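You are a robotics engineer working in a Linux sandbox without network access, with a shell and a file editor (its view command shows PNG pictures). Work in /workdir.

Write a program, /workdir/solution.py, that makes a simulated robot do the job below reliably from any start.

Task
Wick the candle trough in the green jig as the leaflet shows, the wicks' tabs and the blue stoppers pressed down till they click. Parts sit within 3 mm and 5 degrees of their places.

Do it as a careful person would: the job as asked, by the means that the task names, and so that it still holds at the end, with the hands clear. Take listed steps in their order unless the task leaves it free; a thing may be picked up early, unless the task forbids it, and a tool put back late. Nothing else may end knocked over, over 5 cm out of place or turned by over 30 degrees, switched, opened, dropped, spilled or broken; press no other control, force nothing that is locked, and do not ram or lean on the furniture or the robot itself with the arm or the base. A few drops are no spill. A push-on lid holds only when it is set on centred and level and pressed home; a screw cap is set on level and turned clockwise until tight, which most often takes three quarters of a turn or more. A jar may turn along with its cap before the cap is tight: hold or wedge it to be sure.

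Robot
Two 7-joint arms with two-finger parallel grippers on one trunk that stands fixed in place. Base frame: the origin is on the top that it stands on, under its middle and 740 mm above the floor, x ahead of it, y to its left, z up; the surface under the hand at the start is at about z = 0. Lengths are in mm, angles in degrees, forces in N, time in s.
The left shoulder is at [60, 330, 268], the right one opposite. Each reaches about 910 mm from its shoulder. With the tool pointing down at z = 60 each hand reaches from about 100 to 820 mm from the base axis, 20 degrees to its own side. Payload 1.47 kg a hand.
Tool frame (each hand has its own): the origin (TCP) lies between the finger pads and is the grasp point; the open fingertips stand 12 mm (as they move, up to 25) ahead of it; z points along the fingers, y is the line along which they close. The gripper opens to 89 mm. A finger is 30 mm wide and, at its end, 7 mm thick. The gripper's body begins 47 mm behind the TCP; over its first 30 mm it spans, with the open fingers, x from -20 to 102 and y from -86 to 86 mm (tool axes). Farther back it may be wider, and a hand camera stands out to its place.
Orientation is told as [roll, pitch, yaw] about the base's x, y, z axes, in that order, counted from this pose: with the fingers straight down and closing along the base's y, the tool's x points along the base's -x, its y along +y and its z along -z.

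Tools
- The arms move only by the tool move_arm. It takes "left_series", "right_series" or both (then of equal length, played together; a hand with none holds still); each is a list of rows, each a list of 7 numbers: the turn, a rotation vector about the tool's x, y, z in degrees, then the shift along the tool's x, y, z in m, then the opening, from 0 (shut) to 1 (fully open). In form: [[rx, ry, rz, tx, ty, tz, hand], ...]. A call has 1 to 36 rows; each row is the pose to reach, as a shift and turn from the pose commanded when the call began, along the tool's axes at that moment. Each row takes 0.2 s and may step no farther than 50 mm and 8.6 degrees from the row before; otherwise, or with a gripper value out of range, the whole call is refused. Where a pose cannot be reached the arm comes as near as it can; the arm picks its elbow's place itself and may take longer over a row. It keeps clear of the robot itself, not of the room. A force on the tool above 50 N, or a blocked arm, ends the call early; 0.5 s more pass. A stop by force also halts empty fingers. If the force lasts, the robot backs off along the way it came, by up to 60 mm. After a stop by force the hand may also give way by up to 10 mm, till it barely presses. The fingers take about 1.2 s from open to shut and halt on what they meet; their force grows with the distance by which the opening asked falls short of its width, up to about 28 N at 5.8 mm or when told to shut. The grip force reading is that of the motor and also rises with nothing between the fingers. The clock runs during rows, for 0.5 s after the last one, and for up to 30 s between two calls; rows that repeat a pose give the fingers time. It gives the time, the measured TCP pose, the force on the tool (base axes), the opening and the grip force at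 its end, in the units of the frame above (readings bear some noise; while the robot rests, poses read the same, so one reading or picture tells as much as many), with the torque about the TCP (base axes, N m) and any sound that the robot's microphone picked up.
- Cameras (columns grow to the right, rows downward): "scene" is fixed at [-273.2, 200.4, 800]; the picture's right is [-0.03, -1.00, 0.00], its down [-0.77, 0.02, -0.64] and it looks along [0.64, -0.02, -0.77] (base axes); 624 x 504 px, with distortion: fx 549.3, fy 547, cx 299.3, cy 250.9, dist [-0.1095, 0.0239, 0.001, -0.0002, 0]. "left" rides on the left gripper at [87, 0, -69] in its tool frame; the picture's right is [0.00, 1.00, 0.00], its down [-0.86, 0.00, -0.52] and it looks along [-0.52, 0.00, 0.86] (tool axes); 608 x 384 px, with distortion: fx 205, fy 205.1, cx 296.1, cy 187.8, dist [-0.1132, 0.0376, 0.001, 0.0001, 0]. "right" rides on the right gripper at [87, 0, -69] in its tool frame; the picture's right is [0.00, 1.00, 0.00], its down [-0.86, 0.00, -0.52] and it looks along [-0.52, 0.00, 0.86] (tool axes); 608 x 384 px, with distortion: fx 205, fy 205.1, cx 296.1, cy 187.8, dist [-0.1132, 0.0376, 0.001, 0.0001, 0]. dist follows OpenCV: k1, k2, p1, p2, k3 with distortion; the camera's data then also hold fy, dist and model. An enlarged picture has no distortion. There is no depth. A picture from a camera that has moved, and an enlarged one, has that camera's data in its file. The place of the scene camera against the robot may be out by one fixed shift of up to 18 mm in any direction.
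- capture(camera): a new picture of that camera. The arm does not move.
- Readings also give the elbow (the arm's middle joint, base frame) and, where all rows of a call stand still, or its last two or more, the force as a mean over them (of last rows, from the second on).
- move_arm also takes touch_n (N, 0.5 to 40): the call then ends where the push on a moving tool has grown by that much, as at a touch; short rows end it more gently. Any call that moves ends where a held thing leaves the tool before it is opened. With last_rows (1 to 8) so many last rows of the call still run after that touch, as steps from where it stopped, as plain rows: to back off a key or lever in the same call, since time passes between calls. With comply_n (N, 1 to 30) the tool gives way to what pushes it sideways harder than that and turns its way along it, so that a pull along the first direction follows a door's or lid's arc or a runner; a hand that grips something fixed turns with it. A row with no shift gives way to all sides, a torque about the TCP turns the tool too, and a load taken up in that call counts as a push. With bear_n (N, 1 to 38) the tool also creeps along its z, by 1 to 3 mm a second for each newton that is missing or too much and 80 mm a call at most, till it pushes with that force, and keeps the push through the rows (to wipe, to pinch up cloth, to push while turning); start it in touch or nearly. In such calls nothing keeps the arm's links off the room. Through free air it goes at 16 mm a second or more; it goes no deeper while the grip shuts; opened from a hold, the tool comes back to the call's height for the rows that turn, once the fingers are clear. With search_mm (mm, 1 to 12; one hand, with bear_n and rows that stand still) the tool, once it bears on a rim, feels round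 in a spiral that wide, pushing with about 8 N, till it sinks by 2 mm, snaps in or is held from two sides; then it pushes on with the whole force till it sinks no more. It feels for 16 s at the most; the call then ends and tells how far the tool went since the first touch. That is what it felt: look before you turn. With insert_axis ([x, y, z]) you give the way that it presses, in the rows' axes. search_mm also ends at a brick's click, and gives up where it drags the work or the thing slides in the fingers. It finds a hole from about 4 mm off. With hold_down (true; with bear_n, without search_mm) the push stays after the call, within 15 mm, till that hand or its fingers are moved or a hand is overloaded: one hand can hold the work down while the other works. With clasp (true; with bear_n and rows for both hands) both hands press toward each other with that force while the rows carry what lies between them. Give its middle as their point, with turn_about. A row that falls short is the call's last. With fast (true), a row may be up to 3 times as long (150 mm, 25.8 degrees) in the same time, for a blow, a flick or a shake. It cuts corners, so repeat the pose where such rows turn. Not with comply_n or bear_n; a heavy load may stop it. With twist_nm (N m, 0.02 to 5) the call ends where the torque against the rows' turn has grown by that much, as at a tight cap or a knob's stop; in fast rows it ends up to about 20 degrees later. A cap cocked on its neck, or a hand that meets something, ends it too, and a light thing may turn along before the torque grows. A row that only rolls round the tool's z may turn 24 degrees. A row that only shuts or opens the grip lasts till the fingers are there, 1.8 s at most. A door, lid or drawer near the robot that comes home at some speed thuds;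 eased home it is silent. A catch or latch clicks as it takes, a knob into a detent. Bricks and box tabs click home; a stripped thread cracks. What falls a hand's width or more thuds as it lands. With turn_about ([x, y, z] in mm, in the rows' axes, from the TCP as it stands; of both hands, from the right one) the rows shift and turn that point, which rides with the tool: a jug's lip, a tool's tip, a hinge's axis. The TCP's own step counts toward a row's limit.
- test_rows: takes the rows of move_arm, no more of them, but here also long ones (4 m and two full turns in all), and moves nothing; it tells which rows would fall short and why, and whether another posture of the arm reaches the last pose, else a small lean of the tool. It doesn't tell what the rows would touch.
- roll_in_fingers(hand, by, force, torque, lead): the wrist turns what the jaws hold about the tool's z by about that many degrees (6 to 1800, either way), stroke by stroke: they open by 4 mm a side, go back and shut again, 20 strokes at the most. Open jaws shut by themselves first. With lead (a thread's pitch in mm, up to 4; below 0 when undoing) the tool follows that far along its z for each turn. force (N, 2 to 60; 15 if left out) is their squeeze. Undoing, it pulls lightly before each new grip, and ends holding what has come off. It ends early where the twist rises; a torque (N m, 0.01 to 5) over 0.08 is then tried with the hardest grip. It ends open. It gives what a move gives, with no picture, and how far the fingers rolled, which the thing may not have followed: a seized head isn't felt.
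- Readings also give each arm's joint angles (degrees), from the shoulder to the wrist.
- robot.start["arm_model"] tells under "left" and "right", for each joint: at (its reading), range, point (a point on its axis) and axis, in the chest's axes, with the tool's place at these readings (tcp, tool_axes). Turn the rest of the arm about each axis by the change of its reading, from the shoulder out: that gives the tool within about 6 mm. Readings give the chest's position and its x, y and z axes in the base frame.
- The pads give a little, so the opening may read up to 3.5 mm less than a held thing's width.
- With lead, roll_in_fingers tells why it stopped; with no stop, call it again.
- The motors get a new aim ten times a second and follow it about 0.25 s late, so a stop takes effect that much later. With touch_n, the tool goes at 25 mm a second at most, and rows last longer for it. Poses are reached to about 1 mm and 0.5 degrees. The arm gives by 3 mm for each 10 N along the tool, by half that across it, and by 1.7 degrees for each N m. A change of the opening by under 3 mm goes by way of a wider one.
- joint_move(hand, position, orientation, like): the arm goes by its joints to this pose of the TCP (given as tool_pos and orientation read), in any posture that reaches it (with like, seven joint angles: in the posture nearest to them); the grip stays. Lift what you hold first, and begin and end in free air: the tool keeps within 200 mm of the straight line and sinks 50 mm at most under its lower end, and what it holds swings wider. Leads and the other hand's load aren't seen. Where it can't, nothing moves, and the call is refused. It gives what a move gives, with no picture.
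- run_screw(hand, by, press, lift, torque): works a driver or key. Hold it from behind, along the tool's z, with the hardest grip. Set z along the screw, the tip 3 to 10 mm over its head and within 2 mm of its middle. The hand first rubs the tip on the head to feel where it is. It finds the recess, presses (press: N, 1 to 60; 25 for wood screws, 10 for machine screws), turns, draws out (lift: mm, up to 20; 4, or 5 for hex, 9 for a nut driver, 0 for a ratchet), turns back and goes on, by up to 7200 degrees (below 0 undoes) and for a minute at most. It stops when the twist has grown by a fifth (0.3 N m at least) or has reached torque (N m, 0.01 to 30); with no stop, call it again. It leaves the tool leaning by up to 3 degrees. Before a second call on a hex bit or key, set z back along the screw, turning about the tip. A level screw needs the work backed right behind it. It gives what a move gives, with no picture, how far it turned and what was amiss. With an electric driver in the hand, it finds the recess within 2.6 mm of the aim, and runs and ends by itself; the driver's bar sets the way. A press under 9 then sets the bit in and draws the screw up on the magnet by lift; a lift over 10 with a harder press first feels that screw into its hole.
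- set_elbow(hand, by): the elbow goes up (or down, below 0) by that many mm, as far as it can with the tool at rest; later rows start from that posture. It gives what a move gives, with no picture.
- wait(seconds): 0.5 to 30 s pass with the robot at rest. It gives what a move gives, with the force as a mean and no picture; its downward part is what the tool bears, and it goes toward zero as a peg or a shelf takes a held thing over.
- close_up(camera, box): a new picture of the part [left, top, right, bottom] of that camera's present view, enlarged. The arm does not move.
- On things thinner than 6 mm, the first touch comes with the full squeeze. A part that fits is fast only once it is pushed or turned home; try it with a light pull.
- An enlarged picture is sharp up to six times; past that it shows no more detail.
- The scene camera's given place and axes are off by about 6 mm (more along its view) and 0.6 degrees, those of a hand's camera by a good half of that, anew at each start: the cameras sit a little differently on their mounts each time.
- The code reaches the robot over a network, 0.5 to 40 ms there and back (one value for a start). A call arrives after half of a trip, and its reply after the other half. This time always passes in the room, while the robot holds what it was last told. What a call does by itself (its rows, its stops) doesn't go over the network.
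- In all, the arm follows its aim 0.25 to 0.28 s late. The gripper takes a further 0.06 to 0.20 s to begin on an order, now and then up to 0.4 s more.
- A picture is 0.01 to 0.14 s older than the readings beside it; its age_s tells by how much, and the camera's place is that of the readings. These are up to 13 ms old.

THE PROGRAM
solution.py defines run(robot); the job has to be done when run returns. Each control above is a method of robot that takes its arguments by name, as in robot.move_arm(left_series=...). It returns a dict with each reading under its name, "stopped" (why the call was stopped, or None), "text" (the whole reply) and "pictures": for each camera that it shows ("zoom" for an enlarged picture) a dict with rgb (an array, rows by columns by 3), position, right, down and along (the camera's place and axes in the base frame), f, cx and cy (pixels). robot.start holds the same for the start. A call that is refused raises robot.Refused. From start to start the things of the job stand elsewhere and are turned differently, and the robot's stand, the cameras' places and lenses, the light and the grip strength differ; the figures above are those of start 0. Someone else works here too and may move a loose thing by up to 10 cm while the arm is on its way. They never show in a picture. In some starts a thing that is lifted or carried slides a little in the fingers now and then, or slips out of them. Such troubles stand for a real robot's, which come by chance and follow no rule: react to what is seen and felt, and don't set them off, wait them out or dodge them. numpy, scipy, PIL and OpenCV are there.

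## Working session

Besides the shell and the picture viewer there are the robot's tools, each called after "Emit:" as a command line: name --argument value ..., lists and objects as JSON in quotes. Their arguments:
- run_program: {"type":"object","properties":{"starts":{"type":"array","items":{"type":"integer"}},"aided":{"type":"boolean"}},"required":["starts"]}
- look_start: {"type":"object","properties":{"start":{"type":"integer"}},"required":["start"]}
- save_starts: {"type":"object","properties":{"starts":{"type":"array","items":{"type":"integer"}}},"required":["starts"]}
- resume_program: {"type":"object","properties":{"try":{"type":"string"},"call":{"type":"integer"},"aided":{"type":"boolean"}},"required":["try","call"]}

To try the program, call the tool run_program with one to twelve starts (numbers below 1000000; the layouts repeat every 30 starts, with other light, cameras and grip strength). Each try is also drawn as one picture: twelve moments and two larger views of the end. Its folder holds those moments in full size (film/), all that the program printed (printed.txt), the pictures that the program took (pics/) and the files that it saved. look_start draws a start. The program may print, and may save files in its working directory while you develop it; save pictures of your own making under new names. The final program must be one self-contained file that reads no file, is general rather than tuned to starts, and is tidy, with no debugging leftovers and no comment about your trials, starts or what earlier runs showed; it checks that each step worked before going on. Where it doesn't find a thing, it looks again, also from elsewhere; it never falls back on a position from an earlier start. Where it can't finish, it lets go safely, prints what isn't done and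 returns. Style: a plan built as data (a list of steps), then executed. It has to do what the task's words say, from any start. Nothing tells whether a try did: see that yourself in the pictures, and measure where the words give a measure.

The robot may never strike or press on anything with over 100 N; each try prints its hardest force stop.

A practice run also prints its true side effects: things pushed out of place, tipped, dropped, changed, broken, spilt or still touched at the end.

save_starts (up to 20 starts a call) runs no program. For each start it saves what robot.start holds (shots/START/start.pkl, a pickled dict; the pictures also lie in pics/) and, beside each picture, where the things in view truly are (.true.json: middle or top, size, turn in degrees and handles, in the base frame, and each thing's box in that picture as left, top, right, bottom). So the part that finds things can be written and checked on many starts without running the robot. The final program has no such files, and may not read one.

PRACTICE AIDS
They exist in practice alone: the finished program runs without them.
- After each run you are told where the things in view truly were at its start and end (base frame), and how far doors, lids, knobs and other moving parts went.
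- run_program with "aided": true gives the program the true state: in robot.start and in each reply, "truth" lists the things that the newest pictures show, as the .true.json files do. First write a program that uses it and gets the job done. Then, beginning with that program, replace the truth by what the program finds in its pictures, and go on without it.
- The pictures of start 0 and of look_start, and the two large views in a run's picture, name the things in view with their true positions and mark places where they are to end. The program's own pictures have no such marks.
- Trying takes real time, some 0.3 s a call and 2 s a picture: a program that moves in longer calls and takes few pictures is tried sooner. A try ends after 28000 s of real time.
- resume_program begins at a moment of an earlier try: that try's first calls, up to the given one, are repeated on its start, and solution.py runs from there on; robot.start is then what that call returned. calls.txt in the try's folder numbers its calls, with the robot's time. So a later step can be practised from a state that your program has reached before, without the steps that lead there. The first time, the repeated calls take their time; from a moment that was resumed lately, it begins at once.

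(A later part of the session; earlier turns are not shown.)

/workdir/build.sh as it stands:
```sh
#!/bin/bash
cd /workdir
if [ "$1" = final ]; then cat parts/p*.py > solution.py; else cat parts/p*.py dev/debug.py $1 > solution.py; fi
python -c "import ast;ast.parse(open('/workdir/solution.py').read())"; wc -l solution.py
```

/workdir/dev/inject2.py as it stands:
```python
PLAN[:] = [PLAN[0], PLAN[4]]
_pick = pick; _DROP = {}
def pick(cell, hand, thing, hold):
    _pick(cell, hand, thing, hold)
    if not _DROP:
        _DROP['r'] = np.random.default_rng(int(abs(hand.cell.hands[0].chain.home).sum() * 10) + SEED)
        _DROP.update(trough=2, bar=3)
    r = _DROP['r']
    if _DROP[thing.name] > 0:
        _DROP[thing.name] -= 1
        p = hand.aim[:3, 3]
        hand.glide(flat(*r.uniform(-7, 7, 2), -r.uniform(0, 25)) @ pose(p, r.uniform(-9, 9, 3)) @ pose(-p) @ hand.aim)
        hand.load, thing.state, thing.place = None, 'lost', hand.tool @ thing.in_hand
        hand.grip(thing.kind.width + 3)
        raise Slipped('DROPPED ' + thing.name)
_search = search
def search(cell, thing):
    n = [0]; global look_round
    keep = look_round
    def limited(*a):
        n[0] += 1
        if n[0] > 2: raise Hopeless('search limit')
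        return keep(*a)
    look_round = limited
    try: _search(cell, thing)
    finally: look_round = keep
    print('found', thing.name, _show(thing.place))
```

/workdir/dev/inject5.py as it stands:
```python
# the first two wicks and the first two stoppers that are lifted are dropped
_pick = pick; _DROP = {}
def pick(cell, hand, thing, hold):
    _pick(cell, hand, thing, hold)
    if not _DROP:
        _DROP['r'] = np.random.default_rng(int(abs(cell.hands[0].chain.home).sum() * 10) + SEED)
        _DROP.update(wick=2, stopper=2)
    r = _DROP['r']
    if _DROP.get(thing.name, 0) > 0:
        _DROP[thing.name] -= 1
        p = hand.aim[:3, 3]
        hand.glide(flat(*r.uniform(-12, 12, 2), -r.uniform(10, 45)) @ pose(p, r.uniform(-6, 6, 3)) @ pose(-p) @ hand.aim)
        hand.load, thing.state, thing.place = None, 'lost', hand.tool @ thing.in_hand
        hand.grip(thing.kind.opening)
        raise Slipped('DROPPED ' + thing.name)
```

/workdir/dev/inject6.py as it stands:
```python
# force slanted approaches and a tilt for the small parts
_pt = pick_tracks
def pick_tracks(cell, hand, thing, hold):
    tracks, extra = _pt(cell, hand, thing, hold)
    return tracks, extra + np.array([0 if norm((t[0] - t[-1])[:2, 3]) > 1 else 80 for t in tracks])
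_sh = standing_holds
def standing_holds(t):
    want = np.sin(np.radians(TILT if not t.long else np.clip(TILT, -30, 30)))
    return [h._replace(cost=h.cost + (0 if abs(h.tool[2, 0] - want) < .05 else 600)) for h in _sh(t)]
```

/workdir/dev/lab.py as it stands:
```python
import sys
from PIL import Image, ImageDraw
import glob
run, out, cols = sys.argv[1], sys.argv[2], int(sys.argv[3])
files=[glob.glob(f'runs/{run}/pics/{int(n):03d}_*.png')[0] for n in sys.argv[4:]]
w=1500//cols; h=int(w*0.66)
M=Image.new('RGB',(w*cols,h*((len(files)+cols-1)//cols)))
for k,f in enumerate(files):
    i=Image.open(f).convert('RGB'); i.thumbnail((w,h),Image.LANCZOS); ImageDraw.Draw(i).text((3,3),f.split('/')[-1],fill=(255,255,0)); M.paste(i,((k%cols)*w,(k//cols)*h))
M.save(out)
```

View /workdir/v/a.png

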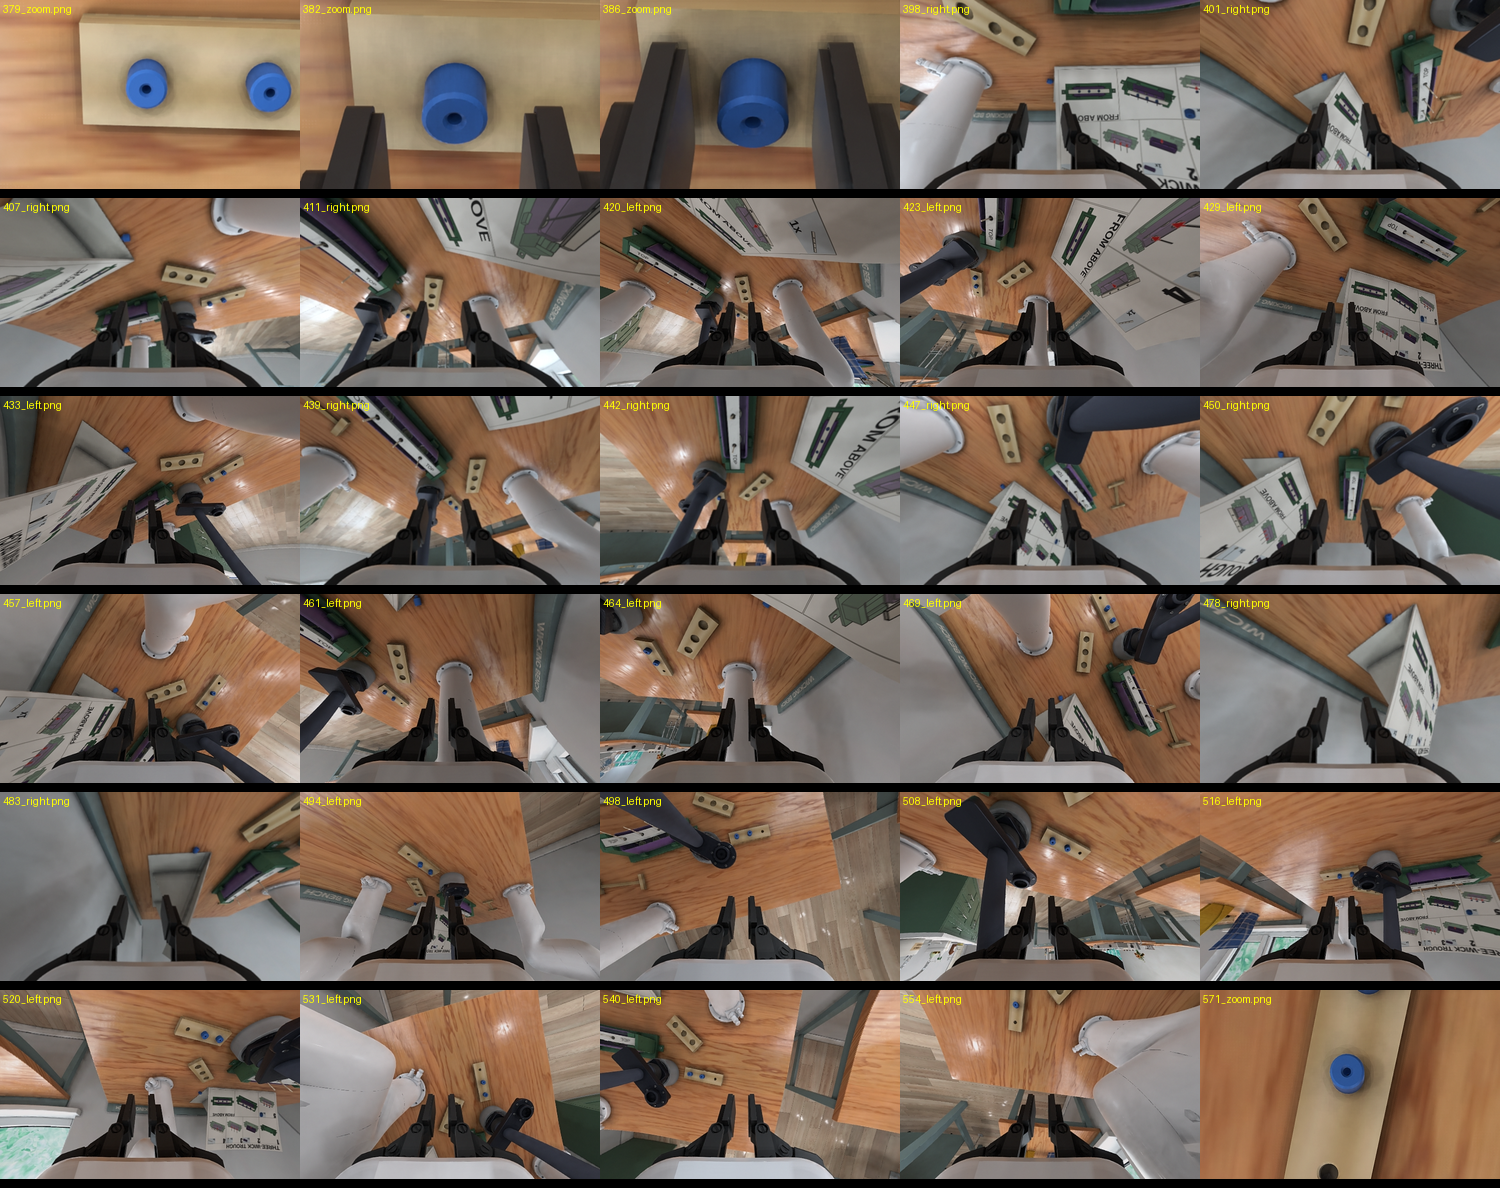

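```bash
cd /workdir && ls runs/051_start286/pics | grep png | sort -n | tr '\n' ' ' | tail -c 1500; cat dev/mix.py; cat dev/lg.sh; ls dev
```

```text
000_left.png 000_right.png 000_scene.png 003_left.png 006_right.png 009_left.png 012_right.png 021_left.png 024_left.png 028_left.png 032_left.png 035_left.png 039_left.png 045_zoom.png 048_left.png 052_left.png 057_left.png 061_left.png 084_left.png 088_left.png 095_zoom.png 099_zoom.png 102_left.png 110_zoom.png 130_zoom.png 133_zoom.png 137_zoom.png 145_zoom.png 164_zoom.png 168_zoom.png 171_zoom.png 178_zoom.png 202_left.png 205_left.png 208_left.png 213_left.png 218_left.png 247_left.png 250_left.png 258_zoom.png 261_zoom.png 264_zoom.png 275_zoom.png 309_left.png 312_left.png 315_left.png 320_zoom.png 324_zoom.png 329_zoom.png 332_zoom.png 336_zoom.png 342_zoom.png 357_left.png 360_zoom.png 363_left.png 369_left.png 372_zoom.png 375_zoom.png 378_zoom.png 381_zoom.png 388_zoom.png 395_zoom.png 398_left.png 402_left.png 405_left.png 408_zoom.png 412_zoom.png 415_zoom.png 418_zoom.png 425_zoom.png 432_zoom.png 435_left.png 438_left.png 442_left.png 445_zoom.png 449_zoom.png 452_zoom.png 455_zoom.png 465_right.png 470_zoom.png 473_right.png 476_right.png 479_right.png 483_zoom.png 488_zoom.png 491_zoom.png 494_zoom.png 500_zoom.png 540_zoom.png 543_zoom.png 546_zoom.png 552_zoom.png 583_zoom.png 591_left.png 594_left.png 597_left.png 600_left.png 603_zoom.png 607_zoom.png 610_zoom.png 613_zoom.png 621_zoom.png 631_zoom.png 681_left.png 685_left.png """mix.py start=mode ... : builds a debug solution that picks its injector by the start"""
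import sys,pickle,glob,subprocess,numpy as np
def key(s):
    f=glob.glob('/workdir/shots/%d/start.pkl'%s)
    st=pickle.load(open(f[0],'rb')) if f else pickle.load(open(sorted(glob.glob('/workdir/runs/*_start%d/s01*.pkl'%s))[-1],'rb'))['start']
    return int(round(10*(abs(np.array(st['left_joint angles'])).sum()+3*abs(np.array(st['right_joint angles'])).sum())+100*st['pictures']['scene']['f']))
def force(cond): return "PLAN[:]=[PLAN[0],PLAN[1],PLAN[4]]\n_sh=standing_holds\ndef standing_holds(t): return [h._replace(cost=h.cost+(0 if t.name!='trough' or (%s) else 900)) for h in _sh(t)]\n"%cond
MODES=dict(none='',wall=force('h.spot[1] and not h.spot[0]'),wall30=force('h.spot[1] and abs(h.spot[0])==30'),wall60=force('h.spot[1] and abs(h.spot[0])==60'),off60=force('abs(h.spot[0])==60 and not h.spot[1]'))
for k in range(1,9):
    MODES['small%d'%k]='SEED=%d\n'%k+open('/workdir/dev/inject.py').read(); MODES['long%d'%k]='SEED=%d\n'%k+open('/workdir/dev/inject2.py').read()
for k in range(1,9): MODES['miss%d'%k]='SEED=%d\n'%k+open('/workdir/dev/inject3.py').read()
for k in range(1,9):
    MODES['bias%d'%k]='SEED=%d\n'%k+open('/workdir/dev/inject4.py').read(); MODES['two%d'%k]='SEED=%d\n'%k+open('/workdir/dev/inject5.py').read()
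for k in (-42,-30,-15,15,30,42): MODES['tilt%d'%k]='TILT=%d\n'%k+open('/workdir/dev/inject6.py').read()
T={key(int(a.split('=')[0])):MODES[a.split('=')[1]] for a in sys.argv[1:]}
assert len(T)==len(sys.argv)-1
open('/tmp/inj.py','w').write('''
_MODES=%r
_run2=run
def run(robot):
    st=robot.start; k=10*(abs(np.array(st['left_joint angles'])).sum()+3*abs(np.array(st['right_joint angles'])).sum())+100*st['pictures']['scene']['f']
    best=min(_MODES,key=lambda m:abs(m-k))
    if abs(best-k)<30: exec(_MODES[best],globals())
    _say('## mode',abs(best-k),_MODES[best][:40].replace(chr(10),' '))
    _run2(robot)
'''%T)
subprocess.run(['/workdir/build.sh','/tmp/inj.py']); print(sorted(T))
#!/bin/bash
# lg.sh run  : short event log
grep '##' /workdir/runs/$1/log.txt | sed 's/np.float64//g; s/\.0)//g; s/[(),]//g; s/## //; s/ \+/ /g; s/; trying again//' | grep -vE "check (wick|stopper|bar)|^ ?[0-9]+ slid|STEP [a-z]+ loose" | cut -c1-150 | uniq -f1
base.py
cam.py
coarse.pkl
conv.py
data.py
debug.py
drop.py
e1.py
e2.py
e3.py
e4.py
e5.py
e6.py
e7.py
ed.py
full.py
inject.py
inject2.py
inject3.py
inject4.py
inject5.py
inject6.py
kin.py
lab.py
lg.sh
lib.py
m1.py
m2.py
m3.py
mini.py
mix.py
ov.py
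perview.py
rect.py
resume.py
st_thread.py
t_cast.py
t_cost.py
t_ends.py
t_fallen.py
t_fit.py
t_kin.py
t_moved.py
t_ov.py
t_plan.py
t_rob.py
t_search.py
t_stray.py
t_survey.py
top.py
vf.py
woodcal.py
```

```bash
cd /workdir && python dev/lab.py 051_start286 v/a.png 5 258 261 264 275 309 312 315 320 324 329 332 336 342 360 363 369 372 378 381 388 395 412 415 418 425 432 449 452 455 483 488 491 494 500 540
```

```text
(no output)
```

View /workdir/v/a.png

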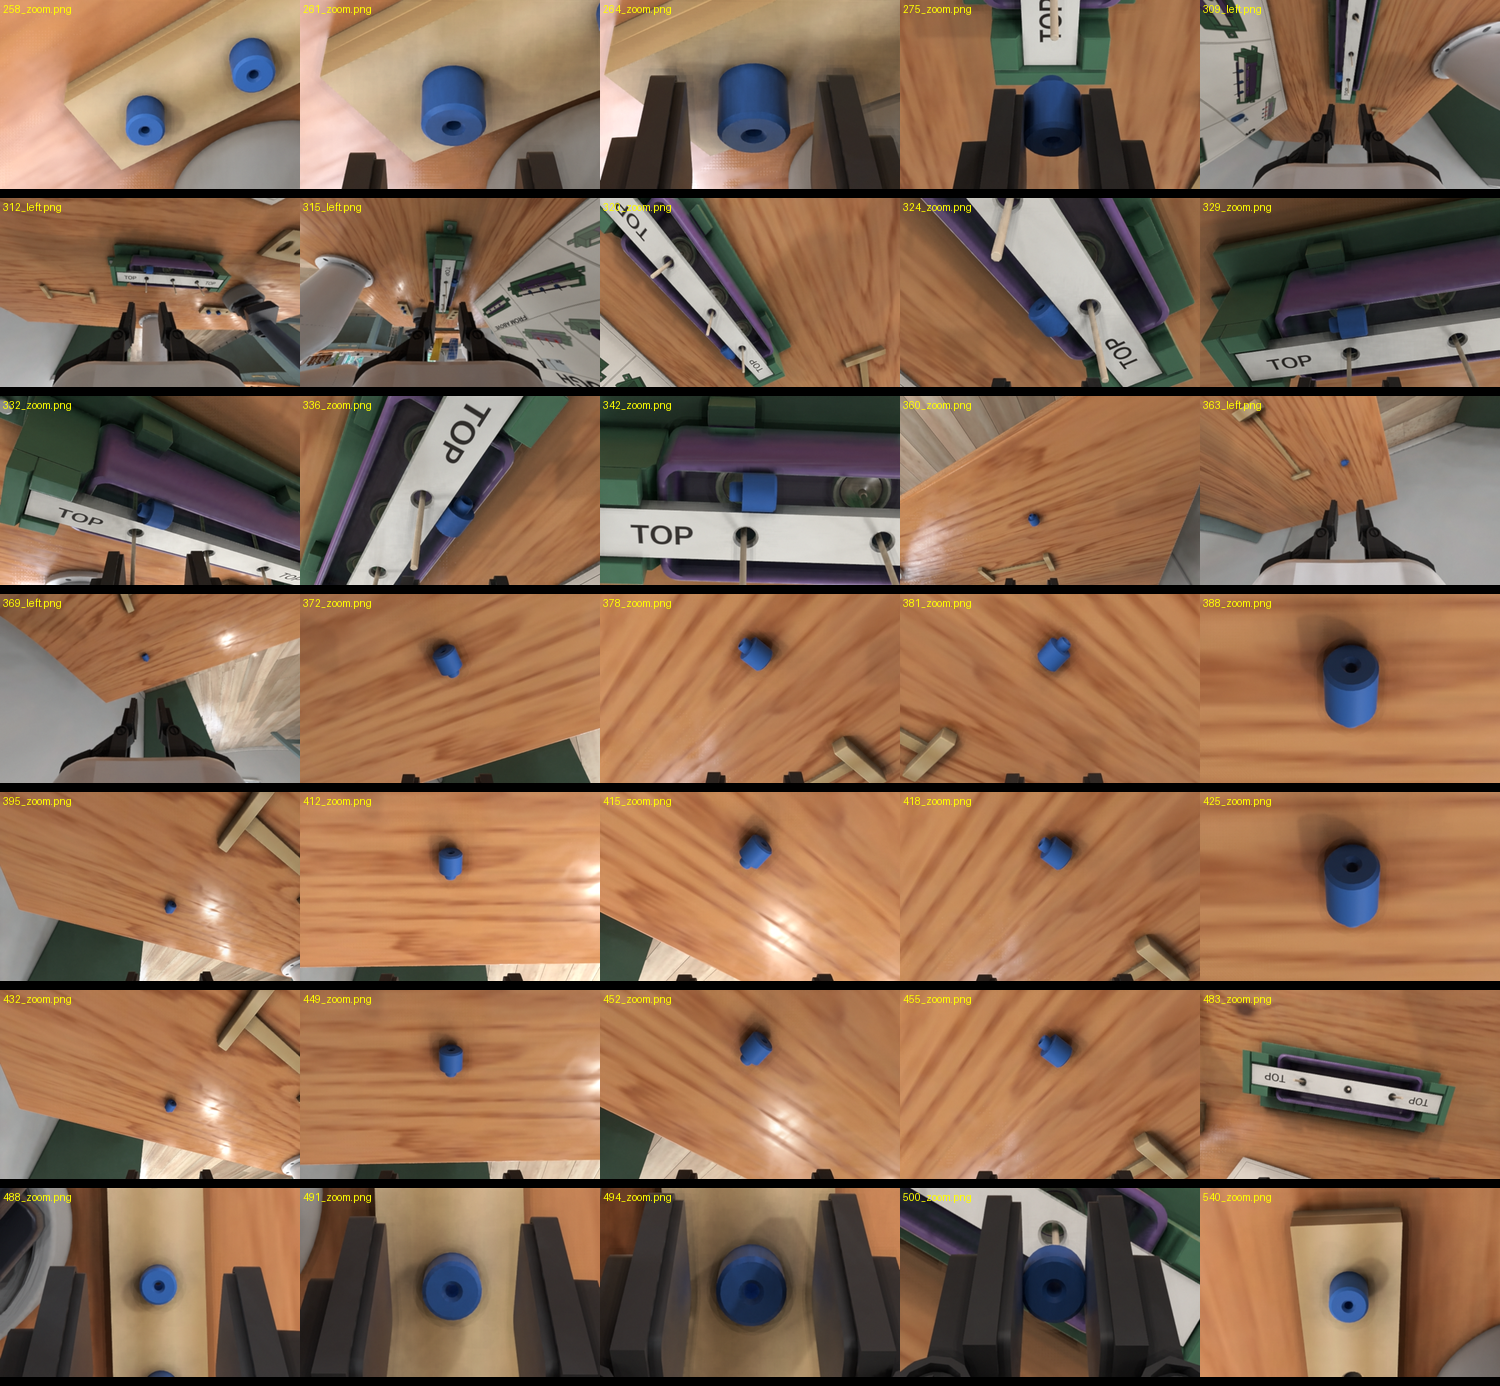

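```bash
cd /workdir && cp -r parts /tmp/parts_049 && ./build.sh && wc -l solution.py
```

```text
1845 solution.py
1845 solution.py
```

Emit:
run_program --starts '[277,286,307,316,337,346,367,376]' --aided true

```text
start 277: the program ran to its end; ended at 510 s after 375 calls; force stops 0; side effects: none; picture: runs/052_start277/film.png
truly, at the start (base frame, mm): candle trough middle [431.0, 208.0, 23.0], turned -134.0 degrees; centring bar middle [256.0, 272.0, 16.0], turned -144.0 degrees; trough wick middle [111.0, -140.0, 51.0], turned -171.0 degrees; wick stopper middle [-65.0, -82.0, 18.0], turned -135.0 degrees; trough wick middle [66.0, -148.0, 51.0], turned -171.0 degrees; wick stopper middle [-99.0, -113.0, 18.0], turned -135.0 degrees; trough wick middle [22.0, -155.0, 51.0], turned -171.0 degrees; wick stopper middle [-132.0, -143.0, 18.0], turned -135.0 degrees; leaflet middle [429.0, -55.0, 133.0], turned -133.0 degrees; bar rest middle [248.0, 282.0, 6.0], turned -144.0 degrees; wick holder middle [66.0, -148.0, 7.0], turned -171.0 degrees
truly, at the end (base frame, mm): candle trough middle [186.0, 62.0, 35.0], turned -135.0 degrees; centring bar middle [186.0, 61.0, 62.0], turned -135.0 degrees; trough wick middle [147.0, 23.0, 62.0], turned -165.0 degrees; wick stopper middle [147.0, 22.0, 70.0], turned -135.0 degrees; trough wick middle [186.0, 62.0, 62.0], turned -135.0 degrees; wick stopper middle [186.0, 61.0, 70.0], turned 163.0 degrees; trough wick middle [225.0, 101.0, 62.0], turned -135.0 degrees; wick stopper middle [225.0, 100.0, 70.0], turned 173.0 degrees; leaflet middle [429.0, -55.0, 133.0], turned -133.0 degrees; wick holder middle [66.0, -147.0, 7.0], turned -171.0 degrees; bar rest middle [248.0,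 282.0, 6.0], turned -144.0 degrees; stopper holder middle [-99.0, -113.0, 7.0], turned -137.0 degrees
The trough is wicked.
real time 544

start 286: the program ran to its end; ended at 650 s after 446 calls; force stops 0; side effects: none; picture: runs/052_start286/film.png
truly, at the start (base frame, mm): candle trough middle [460.0, 275.0, 23.0], turned -140.0 degrees; centring bar middle [389.0, 429.0, 16.0], turned -140.0 degrees; trough wick middle [136.0, -97.0, 51.0], turned -143.0 degrees; wick stopper middle [-5.0, 112.0, 18.0], turned -136.0 degrees; trough wick middle [100.0, -124.0, 51.0], turned -143.0 degrees; wick stopper middle [-38.0, 82.0, 18.0], turned -136.0 degrees; trough wick middle [64.0, -151.0, 51.0], turned -143.0 degrees; wick stopper middle [-72.0, 52.0, 18.0], turned -136.0 degrees; leaflet middle [469.0, -37.0, 133.0], turned -146.0 degrees; wick holder middle [100.0, -124.0, 7.0], turned -143.0 degrees; bar rest middle [381.0, 439.0, 6.0], turned -140.0 degrees
truly, at the end (base frame, mm): candle trough middle [257.0, 133.0, 35.0], turned -135.0 degrees; centring bar middle [256.0, 132.0, 62.0], turned -135.0 degrees; trough wick middle [218.0, 94.0, 62.0], turned -135.0 degrees; wick stopper middle [218.0, 94.0, 70.0], turned -95.0 degrees; trough wick middle [257.0, 133.0, 62.0], turned -105.0 degrees; wick stopper middle [256.0, 132.0, 70.0], turned -18.0 degrees; trough wick middle [296.0, 172.0, 62.0], turned -75.0 degrees; wick stopper middle [295.0, 171.0, 70.0], turned -167.0 degrees; leaflet middle [469.0, -37.0, 133.0], turned -146.0 degrees; stopper holder middle [-38.0, 82.0, 7.0], turned -138.0 degrees; wick holder middle [100.0, -123.0, 7.0], turned -143.0 degrees; bar rest middle [381.0, 439.0, 6.0], turned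 -140.0 degrees
a stopper is not in its place; trying again
The trough is wicked.
real time 703

start 307: the program ran to its end; ended at 490 s after 344 calls; force stops 0; side effects: none; picture: runs/052_start307/film.png
truly, at the start (base frame, mm): candle trough middle [431.0, 208.0, 23.0], turned -134.0 degrees; centring bar middle [256.0, 272.0, 16.0], turned -144.0 degrees; trough wick middle [111.0, -140.0, 51.0], turned -171.0 degrees; wick stopper middle [-65.0, -82.0, 18.0], turned -135.0 degrees; trough wick middle [66.0, -148.0, 51.0], turned -171.0 degrees; wick stopper middle [-99.0, -113.0, 18.0], turned -135.0 degrees; trough wick middle [22.0, -155.0, 51.0], turned -171.0 degrees; wick stopper middle [-132.0, -143.0, 18.0], turned -135.0 degrees; leaflet middle [429.0, -56.0, 133.0], turned -133.0 degrees; bar rest middle [248.0, 282.0, 6.0], turned -144.0 degrees
truly, at the end (base frame, mm): candle trough middle [186.0, 62.0, 35.0], turned -135.0 degrees; centring bar middle [186.0, 62.0, 62.0], turned -135.0 degrees; trough wick middle [147.0, 23.0, 62.0], turned -165.0 degrees; wick stopper middle [147.0, 23.0, 70.0], turned -137.0 degrees; trough wick middle [186.0, 62.0, 62.0], turned -135.0 degrees; wick stopper middle [186.0, 62.0, 70.0], turned 153.0 degrees; trough wick middle [225.0, 101.0, 62.0], turned -135.0 degrees; wick stopper middle [225.0, 101.0, 70.0], turned 166.0 degrees; leaflet middle [429.0, -56.0, 133.0], turned -133.0 degrees; wick holder middle [66.0, -147.0, 7.0], turned -171.0 degrees; bar rest middle [248.0, 282.0, 6.0], turned -144.0 degrees; stopper holder middle [-98.0, -113.0, 7.0], turned -137.0 degrees
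The trough is wicked.
real time 497

start 316: the program ran to its end; ended at 497 s after 371 calls; force stops 0; side effects: none; picture: runs/052_start316/film.png
truly, at the start (base frame, mm): candle trough middle [460.0, 275.0, 23.0], turned -140.0 degrees; centring bar middle [389.0, 429.0, 16.0], turned -140.0 degrees; trough wick middle [136.0, -97.0, 51.0], turned -143.0 degrees; wick stopper middle [-5.0, 112.0, 18.0], turned -136.0 degrees; trough wick middle [100.0, -124.0, 51.0], turned -143.0 degrees; wick stopper middle [-38.0, 82.0, 18.0], turned -136.0 degrees; trough wick middle [64.0, -151.0, 51.0], turned -143.0 degrees; wick stopper middle [-72.0, 52.0, 18.0], turned -136.0 degrees; leaflet middle [469.0, -37.0, 133.0], turned -146.0 degrees; bar rest middle [381.0, 439.0, 6.0], turned -140.0 degrees; wick holder middle [100.0, -124.0, 7.0], turned -143.0 degrees
truly, at the end (base frame, mm): candle trough middle [257.0, 133.0, 35.0], turned -135.0 degrees; centring bar middle [257.0, 132.0, 62.0], turned -135.0 degrees; trough wick middle [218.0, 94.0, 62.0], turned -136.0 degrees; wick stopper middle [218.0, 93.0, 70.0], turned -89.0 degrees; trough wick middle [257.0, 133.0, 62.0], turned -105.0 degrees; wick stopper middle [257.0, 132.0, 70.0], turned -36.0 degrees; trough wick middle [296.0, 171.0, 62.0], turned -75.0 degrees; wick stopper middle [296.0, 171.0, 70.0], turned -1.0 degrees; leaflet middle [469.0, -37.0, 133.0], turned -146.0 degrees; stopper holder middle [-38.0, 82.0, 7.0], turned -138.0 degrees; wick holder middle [100.0, -123.0, 7.0], turned -144.0 degrees; bar rest middle [381.0, 439.0, 6.0], turned -140.0 degrees
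The trough is wicked.
real time 501

start 337: the program ran to its end; ended at 588 s after 439 calls; force stops 0; side effects: none; picture: runs/052_start337/film.png
truly, at the start (base frame, mm): candle trough middle [431.0, 208.0, 23.0], turned -134.0 degrees; centring bar middle [256.0, 272.0, 16.0], turned -144.0 degrees; trough wick middle [111.0, -140.0, 51.0], turned -171.0 degrees; wick stopper middle [-65.0, -82.0, 18.0], turned -135.0 degrees; trough wick middle [66.0, -148.0, 51.0], turned -171.0 degrees; wick stopper middle [-99.0, -113.0, 18.0], turned -135.0 degrees; trough wick middle [22.0, -155.0, 51.0], turned -171.0 degrees; wick stopper middle [-132.0, -143.0, 18.0], turned -135.0 degrees; leaflet middle [429.0, -55.0, 133.0], turned -133.0 degrees; bar rest middle [248.0, 282.0, 6.0], turned -144.0 degrees
truly, at the end (base frame, mm): candle trough middle [186.0, 61.0, 35.0], turned -135.0 degrees; centring bar middle [186.0, 61.0, 62.0], turned -135.0 degrees; trough wick middle [147.0, 22.0, 62.0], turned -165.0 degrees; wick stopper middle [147.0, 22.0, 70.0], turned -154.0 degrees; trough wick middle [186.0, 61.0, 62.0], turned -135.0 degrees; wick stopper middle [186.0, 61.0, 70.0], turned 159.0 degrees; trough wick middle [225.0, 100.0, 62.0], turned -135.0 degrees; wick stopper middle [225.0, 100.0, 70.0], turned 166.0 degrees; leaflet middle [429.0, -55.0, 133.0], turned -133.0 degrees; wick holder middle [66.0, -147.0, 7.0], turned -171.0 degrees; bar rest middle [248.0, 282.0, 6.0], turned -144.0 degrees; stopper holder middle [-99.0, -113.0, 7.0], turned -137.0 degrees
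The trough is wicked.
real time 631

start 346: the program ran to its end; ended at 462 s after 332 calls; force stops 0; side effects: none; picture: runs/052_start346/film.png
truly, at the start (base frame, mm): candle trough middle [460.0, 275.0, 23.0], turned -140.0 degrees; centring bar middle [389.0, 429.0, 16.0], turned -140.0 degrees; trough wick middle [136.0, -97.0, 51.0], turned -143.0 degrees; wick stopper middle [-5.0, 112.0, 18.0], turned -136.0 degrees; trough wick middle [100.0, -124.0, 51.0], turned -143.0 degrees; wick stopper middle [-38.0, 82.0, 18.0], turned -136.0 degrees; trough wick middle [64.0, -151.0, 51.0], turned -143.0 degrees; wick stopper middle [-72.0, 52.0, 18.0], turned -136.0 degrees; leaflet middle [469.0, -37.0, 133.0], turned -146.0 degrees; wick holder middle [100.0, -124.0, 7.0], turned -143.0 degrees; bar rest middle [381.0, 439.0, 6.0], turned -140.0 degrees
truly, at the end (base frame, mm): candle trough middle [257.0, 133.0, 35.0], turned -135.0 degrees; centring bar middle [257.0, 133.0, 62.0], turned -135.0 degrees; trough wick middle [218.0, 94.0, 62.0], turned -135.0 degrees; wick stopper middle [218.0, 94.0, 70.0], turned -89.0 degrees; trough wick middle [257.0, 133.0, 62.0], turned -105.0 degrees; wick stopper middle [257.0, 133.0, 70.0], turned -45.0 degrees; trough wick middle [295.0, 172.0, 62.0], turned -75.0 degrees; wick stopper middle [296.0, 172.0, 70.0], turned -16.0 degrees; leaflet middle [469.0, -37.0, 133.0], turned -146.0 degrees; stopper holder middle [-38.0, 82.0, 7.0], turned -138.0 degrees; wick holder middle [100.0, -123.0, 7.0], turned -144.0 degrees; bar rest middle [381.0, 439.0, 6.0], turned -140.0 degrees
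The trough is wicked.
real time 460

start 367: the program ran to its end; ended at 555 s after 416 calls; force stops 0; side effects: none; picture: runs/052_start367/film.png
truly, at the start (base frame, mm): candle trough middle [431.0, 208.0, 23.0], turned -134.0 degrees; centring bar middle [256.0, 272.0, 16.0], turned -144.0 degrees; trough wick middle [111.0, -140.0, 51.0], turned -171.0 degrees; wick stopper middle [-65.0, -82.0, 18.0], turned -135.0 degrees; trough wick middle [66.0, -148.0, 51.0], turned -171.0 degrees; wick stopper middle [-99.0, -113.0, 18.0], turned -135.0 degrees; trough wick middle [22.0, -155.0, 51.0], turned -171.0 degrees; wick stopper middle [-132.0, -143.0, 18.0], turned -135.0 degrees; leaflet middle [429.0, -57.0, 133.0], turned -133.0 degrees; bar rest middle [248.0, 282.0, 6.0], turned -144.0 degrees
truly, at the end (base frame, mm): candle trough middle [186.0, 62.0, 35.0], turned -135.0 degrees; centring bar middle [186.0, 62.0, 62.0], turned -135.0 degrees; trough wick middle [147.0, 23.0, 62.0], turned -165.0 degrees; wick stopper middle [148.0, 23.0, 70.0], turned -145.0 degrees; trough wick middle [186.0, 62.0, 62.0], turned -135.0 degrees; wick stopper middle [186.0, 62.0, 70.0], turned -171.0 degrees; trough wick middle [225.0, 101.0, 62.0], turned -135.0 degrees; wick stopper middle [225.0, 101.0, 70.0], turned -157.0 degrees; leaflet middle [429.0, -57.0, 133.0], turned -133.0 degrees; wick holder middle [66.0, -147.0, 7.0], turned -171.0 degrees; bar rest middle [248.0, 282.0, 6.0], turned -144.0 degrees; stopper holder middle [-99.0, -113.0, 7.0], turned -137.0 degrees
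The trough is wicked.
real time 613

start 376: the program ran to its end; ended at 454 s after 328 calls; force stops 0; side effects: none; picture: runs/052_start376/film.png
truly, at the start (base frame, mm): candle trough middle [460.0, 275.0, 23.0], turned -140.0 degrees; centring bar middle [389.0, 429.0, 16.0], turned -140.0 degrees; trough wick middle [136.0, -97.0, 51.0], turned -143.0 degrees; wick stopper middle [-5.0, 112.0, 18.0], turned -136.0 degrees; trough wick middle [100.0, -124.0, 51.0], turned -143.0 degrees; wick stopper middle [-38.0, 82.0, 18.0], turned -136.0 degrees; trough wick middle [64.0, -151.0, 51.0], turned -143.0 degrees; wick stopper middle [-72.0, 52.0, 18.0], turned -136.0 degrees; leaflet middle [469.0, -37.0, 133.0], turned -146.0 degrees; wick holder middle [100.0, -124.0, 7.0], turned -143.0 degrees; bar rest middle [381.0, 439.0, 6.0], turned -140.0 degrees
truly, at the end (base frame, mm): candle trough middle [257.0, 133.0, 35.0], turned -135.0 degrees; centring bar middle [257.0, 133.0, 62.0], turned -135.0 degrees; trough wick middle [219.0, 94.0, 62.0], turned -135.0 degrees; wick stopper middle [218.0, 94.0, 70.0], turned -96.0 degrees; trough wick middle [257.0, 133.0, 62.0], turned -105.0 degrees; wick stopper middle [257.0, 133.0, 70.0], turned -24.0 degrees; trough wick middle [296.0, 172.0, 62.0], turned -75.0 degrees; wick stopper middle [296.0, 171.0, 70.0], turned -35.0 degrees; leaflet middle [469.0, -37.0, 133.0], turned -146.0 degrees; stopper holder middle [-38.0, 82.0, 7.0], turned -138.0 degrees; wick holder middle [100.0, -124.0, 7.0], turned -144.0 degrees; bar rest middle [381.0, 439.0, 6.0], turned -140.0 degrees
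The trough is wicked.
real time 477
```

```bash
cd /workdir && dev/lg.sh 052_start286; n=$(grep -n "STEP stopper loose" runs/052_start286/log.txt | head -1 | cut -d: -f1); sed -n "$n,+62p" runs/052_start286/log.txt | cut -c1-170 | grep -v joint; echo; grep -h "STEP stopper" runs/052_*/log.txt | sed 's/np.float64//g' | cut -c1-110; for r in runs/052_*; do echo $r $(grep -c POP $r/log.txt); done
```

```text
 332 POP at call 208
 357 a stopper is not in its place
 373 look_round h246 [295.77 168.68 0. ] 110 4
 390 look_round h262 [304.73 154.15 10. ] 26.0 4
 396 stray stopper True fallen [305.65 155.72 62.37] lean 92 truth [306.0 156.0 62.0]
 402 STEP stopper fallen 1 'left' 0 10 0 1 lean 90 n 23 open 27
 473 look_round h292 [360. 600. 0.] 110 4
 490 look_round h304 [365.61 596.48 10. ] 26.0 4
 496 stray stopper True fallen [364.63 597.55 7.69] lean 91 truth [365.0 597.0 7.0]
 498 STEP stopper fallen 0 'left' 7 0 -7 1 lean 0 n 12 open 27
 703 The trough is wicked.
 703 real time 703
 295 ## STEP stopper loose (0, 'left', np.float64(-3.0), np.float64(0.0), np.float64(-10.0), np.float64(4.0)) lean 0 n 12 open 27
 298 181 move_ l t262 [257.3, 142.6, 223.9] [   0  -12 -100] F [-1.0, -0.1, 0.4] w 27.3 n1   
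 306   fit027 stopper q1.00 [-1.47 -7.16  0.  ] y-80.0 l0.0 d [-1.47 -7.16  0.  ] 
 307 188 move_ l t274 [-72.2, 51.7, 67.2] [  0 -15 -80] F [0.6, 0.8, -1.7] w 27.3 n8   
 309   fit028 stopper q0.86 [ 0.18 -0.1   0.  ] y-80.0 l0.0 d [ 0.18 -0.1   0.  ] 
 311 191 move_ l t278 [-71.6, 51.8, 44.7] [  0 -15 -80] F [0.2, -1.0, -0.4] w 27.3 n5 touch 4  
 312   fit029 stopper q0.65 [-0.23 -0.61  0.  ] y-80.0 l0.0 d [-0.23 -0.61  0.  ] 
 314 194 move_ l t281 [-71.6, 51.9, 44.7] [  0 -15 -80] F [-0.1, 0.5, -0.2] w 14.8 n1   
 315 195 move_ l t282 [-72.0, 51.9, 56.7] [  0 -15 -80] F [0.4, 0.4, -0.1] w 14.8 n4   
 316 196 move_ l t284 [-46.1, 67.2, 78.7] [  0 -15 -80] F [0.3, 0.2, 0.4] w 14.8 n6   
 318 197 move_ l t286 [-46.2, 66.9, 144.7] [  0 -15 -80] F [-0.3, -0.6, -0.1] w 14.8 n7   
 325   fit030 stopper q0.95 [  4.06   0.04 -13.28] y179.8 l0.3 d [0.02 0.02 0.01] 
 325   fit031 tip q0.77 [295.77 168.68 106.39] y45.0 l0.0 d [ 0.12 -2.45 -0.61] 
 328 204 move_ l t294 [295.1, 168.0, 144.4] [  0 -15  45] F [0.0, 0.0, -0.3] w 14.8 n6 touch 8  
 328 205 move_ l t295 [295.2, 168.1, 143.3] [  0 -15  45] F [0.0, 0.2, -0.1] w 14.8 n1   
 329 206 move_ l t296 [295.2, 168.0, 142.6] [  0 -15  45] F [-0.4, 0.0, 0.7] w 14.8 n1   
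 330 207 move_ l t296 [295.3, 167.6, 142.2] [  0 -15  45] F [-0.5, -1.0, 1.3] w 14.8 n1   
 332 ## POP at call 208
 332 208 move_ l t297 [294.9, 168.3, 139.5] [  0 -15  45] F [0.7, 0.3, -0.3] w 14.8 n1   heard: pop
 333 209 move_ l t298 [295.1, 168.2, 140.6] [  0 -15  45] F [1.3, 0.3, 0.4] w 23.6 n1   
 334 210 move_ l t300 [295.3, 168.0, 158.5] [  0 -15  45] F [-0.6, -0.7, -0.2] w 23.6 n5   
 336 213 move_ l t302 [296.3, 168.2, 164.7] [ 0  0 75] F [0.0, 1.1, 0.1] w 9.3 n1   
 341 214 move_ l t308 [295.6, 168.3, 111.6] [ 0  0 75] F [0.2, 0.2, 0.3] w 9.3 n28 touch 4  
 342 215 move_ l t309 [295.8, 168.2, 110.8] [ 0  0 75] F [-0.5, -0.1, 1.2] w 9.3 n2   
 343 216 move_ l t310 [295.7, 168.4, 109.5] [ 0  0 75] F [-0.3, 0.4, -0.3] w 9.3 n2   
 344 217 move_ l t311 [295.5, 168.5, 108.5] [ 0  0 75] F [1.1, 0.1, -0.7] w 9.3 n2   
 344 218 move_ l t312 [295.4, 168.6, 107.3] [ 0  0 75] F [-0.9, 0.7, -0.1] w 9.3 n2   
 345 219 move_ l t313 [295.7, 168.5, 106.4] [ 0  0 75] F [0.1, 0.3, 0.2] w 9.3 n2   
 346 220 move_ l t314 [295.4, 168.5, 105.3] [ 0  0 75] F [0.5, -0.5, -0.1] w 9.3 n2   
 346 221 move_ l t315 [295.6, 168.4, 103.2] [ 0  0 75] F [0.0, -0.8, -0.2] w 9.3 n2   
 347 222 move_ l t316 [295.6, 168.5, 102.1] [ 0  0 75] F [-0.6, 0.4, -0.3] w 9.3 n2   
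 348 223 move_ l t317 [295.4, 168.6, 101.0] [ 0  0 75] F [-0.6, 0.5, 0.8] w 9.3 n2   
 348 224 move_ l t318 [295.3, 168.6, 99.9] [ 0  0 75] F [-0.6, -0.5, 0.5] w 9.3 n2   
 349 225 move_ l t319 [295.5, 168.5, 98.6] [ 0  0 75] F [0.2, 0.4, -0.2] w 9.3 n2   
 350 226 move_ l t320 [295.4, 168.4, 97.7] [ 0  0 75] F [0.4, -0.5, -0.6] w 9.3 n2   
 351 227 move_ l t321 [295.6, 168.4, 96.6] [ 0  0 75] F [-0.3, 0.7, -0.2] w 9.3 n2   
 352 228 move_ l t322 [295.7, 168.4, 95.6] [ 0  0 75] F [-0.7, -0.3, 0.0] w 9.3 n2   
 353 229 move_ l t323 [295.6, 168.5, 94.4] [ 0  0 75] F [0.3, 0.0, 0.5] w 9.3 n2   
 353 230 move_ l t324 [295.8, 168.5, 94.1] [ 0  0 75] F [-1.1, 1.2, 2.4] w 9.3 n2   
 357 231 move_ l t330 [295.8, 168.7, 165.3] [ 0  0 75] F [0.8, 0.8, -0.5] w 9.3 n31   
 357 ## a stopper is not in its place; trying again
 358 232 move_ l t332 [295.8, 168.7, 165.2] [ 0  0 75] F [-0.6, 0.2, -0.4] w 29.3 n1   
 358 233 move_ l t333 [295.8, 168.8, 170.0] [ 0  0 75] F [-0.2, -0.1, 0.2] w 29.3 n3   
 373 ## look_round h246 [295.77 168.68   0.  ] 110 4

 335 ## STEP stopper loose (0, 'right', (0.0), (0.0), (-10.0), (3.0)) lean 0 n 12 open 27
 410 ## STEP stopper loose (0, 'right', (0.0), (0.0), (-10.0), (3.0)) lean 0 n 12 open 27
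 472 ## STEP stopper loose (0, 'right', (-3.0), (0.0), (-10.0), (4.0)) lean 0 n 12 open 27
 295 ## STEP stopper loose (0, 'left', (-3.0), (0.0), (-10.0), (4.0)) lean 0 n 12 open 27
 402 ## STEP stopper fallen (1, 'left', (0.0), (10.0), (0.0), (1.0)) lean 90 n 23 open 27
 498 ## STEP stopper fallen (0, 'left', (7.0), (0.0), (-7.0), (1.0)) lean 0 n 12 open 27
 582 ## STEP stopper loose (0, 'left', (-3.0), (0.0), (-10.0), (4.0)) lean 0 n 12 open 27
 641 ## STEP stopper loose (0, 'left', (0.0), (0.0), (-10.0), (3.0)) lean 0 n 12 open 27
 302 ## STEP stopper loose (0, 'right', (0.0), (0.0), (-10.0), (3.0)) lean 0 n 12 open 27
 364 ## STEP stopper loose (0, 'right', (0.0), (0.0), (-10.0), (3.0)) lean 0 n 12 open 27
 426 ## STEP stopper loose (0, 'right', (-3.0), (0.0), (-10.0), (4.0)) lean 0 n 12 open 27
 289 ## STEP stopper loose (0, 'left', (-3.0), (0.0), (-10.0), (4.0)) lean 0 n 12 open 27
 362 ## STEP stopper loose (0, 'left', (-3.0), (0.0), (-10.0), (4.0)) lean 0 n 12 open 27
 420 ## STEP stopper loose (0, 'left', (0.0), (0.0), (-10.0), (3.0)) lean 0 n 12 open 27
 360 ## STEP stopper loose (0, 'right', (0.0), (0.0), (-10.0), (3.0)) lean 0 n 12 open 27
 470 ## STEP stopper loose (0, 'right', (0.0), (0.0), (-10.0), (3.0)) lean 0 n 12 open 27
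 541 ## STEP stopper loose (0, 'right', (-3.0), (0.0), (-10.0), (4.0)) lean 0 n 12 open 27
 277 ## STEP stopper loose (0, 'left', (-3.0), (0.0), (-10.0), (4.0)) lean 0 n 12 open 27
 342 ## STEP stopper loose (0, 'left', (-3.0), (0.0), (-10.0), (4.0)) lean 0 n 12 open 27
 401 ## STEP stopper loose (0, 'left', (0.0), (0.0), (-10.0), (3.0)) lean 0 n 12 open 27
 356 ## STEP stopper loose (0, 'right', (0.0), (0.0), (-10.0), (3.0)) lean 0 n 12 open 27
 441 ## STEP stopper loose (0, 'right', (0.0), (0.0), (-10.0), (3.0)) lean 0 n 12 open 27
 518 ## STEP stopper loose (0, 'right', (-3.0), (0.0), (-10.0), (4.0)) lean 0 n 12 open 27
 295 ## STEP stopper loose (0, 'left', (-3.0), (0.0), (-10.0), (4.0)) lean 0 n 12 open 27
 362 ## STEP stopper loose (0, 'left', (-3.0), (0.0), (-10.0), (4.0)) lean 0 n 12 open 27
 417 ## STEP stopper loose (0, 'left', (0.0), (0.0), (-10.0), (3.0)) lean 0 n 12 open 27
runs/052_start277 0
runs/052_start286 1
runs/052_start307 0
runs/052_start316 2
runs/052_start337 2
runs/052_start346 1
runs/052_start367 1
runs/052_start376 1
```

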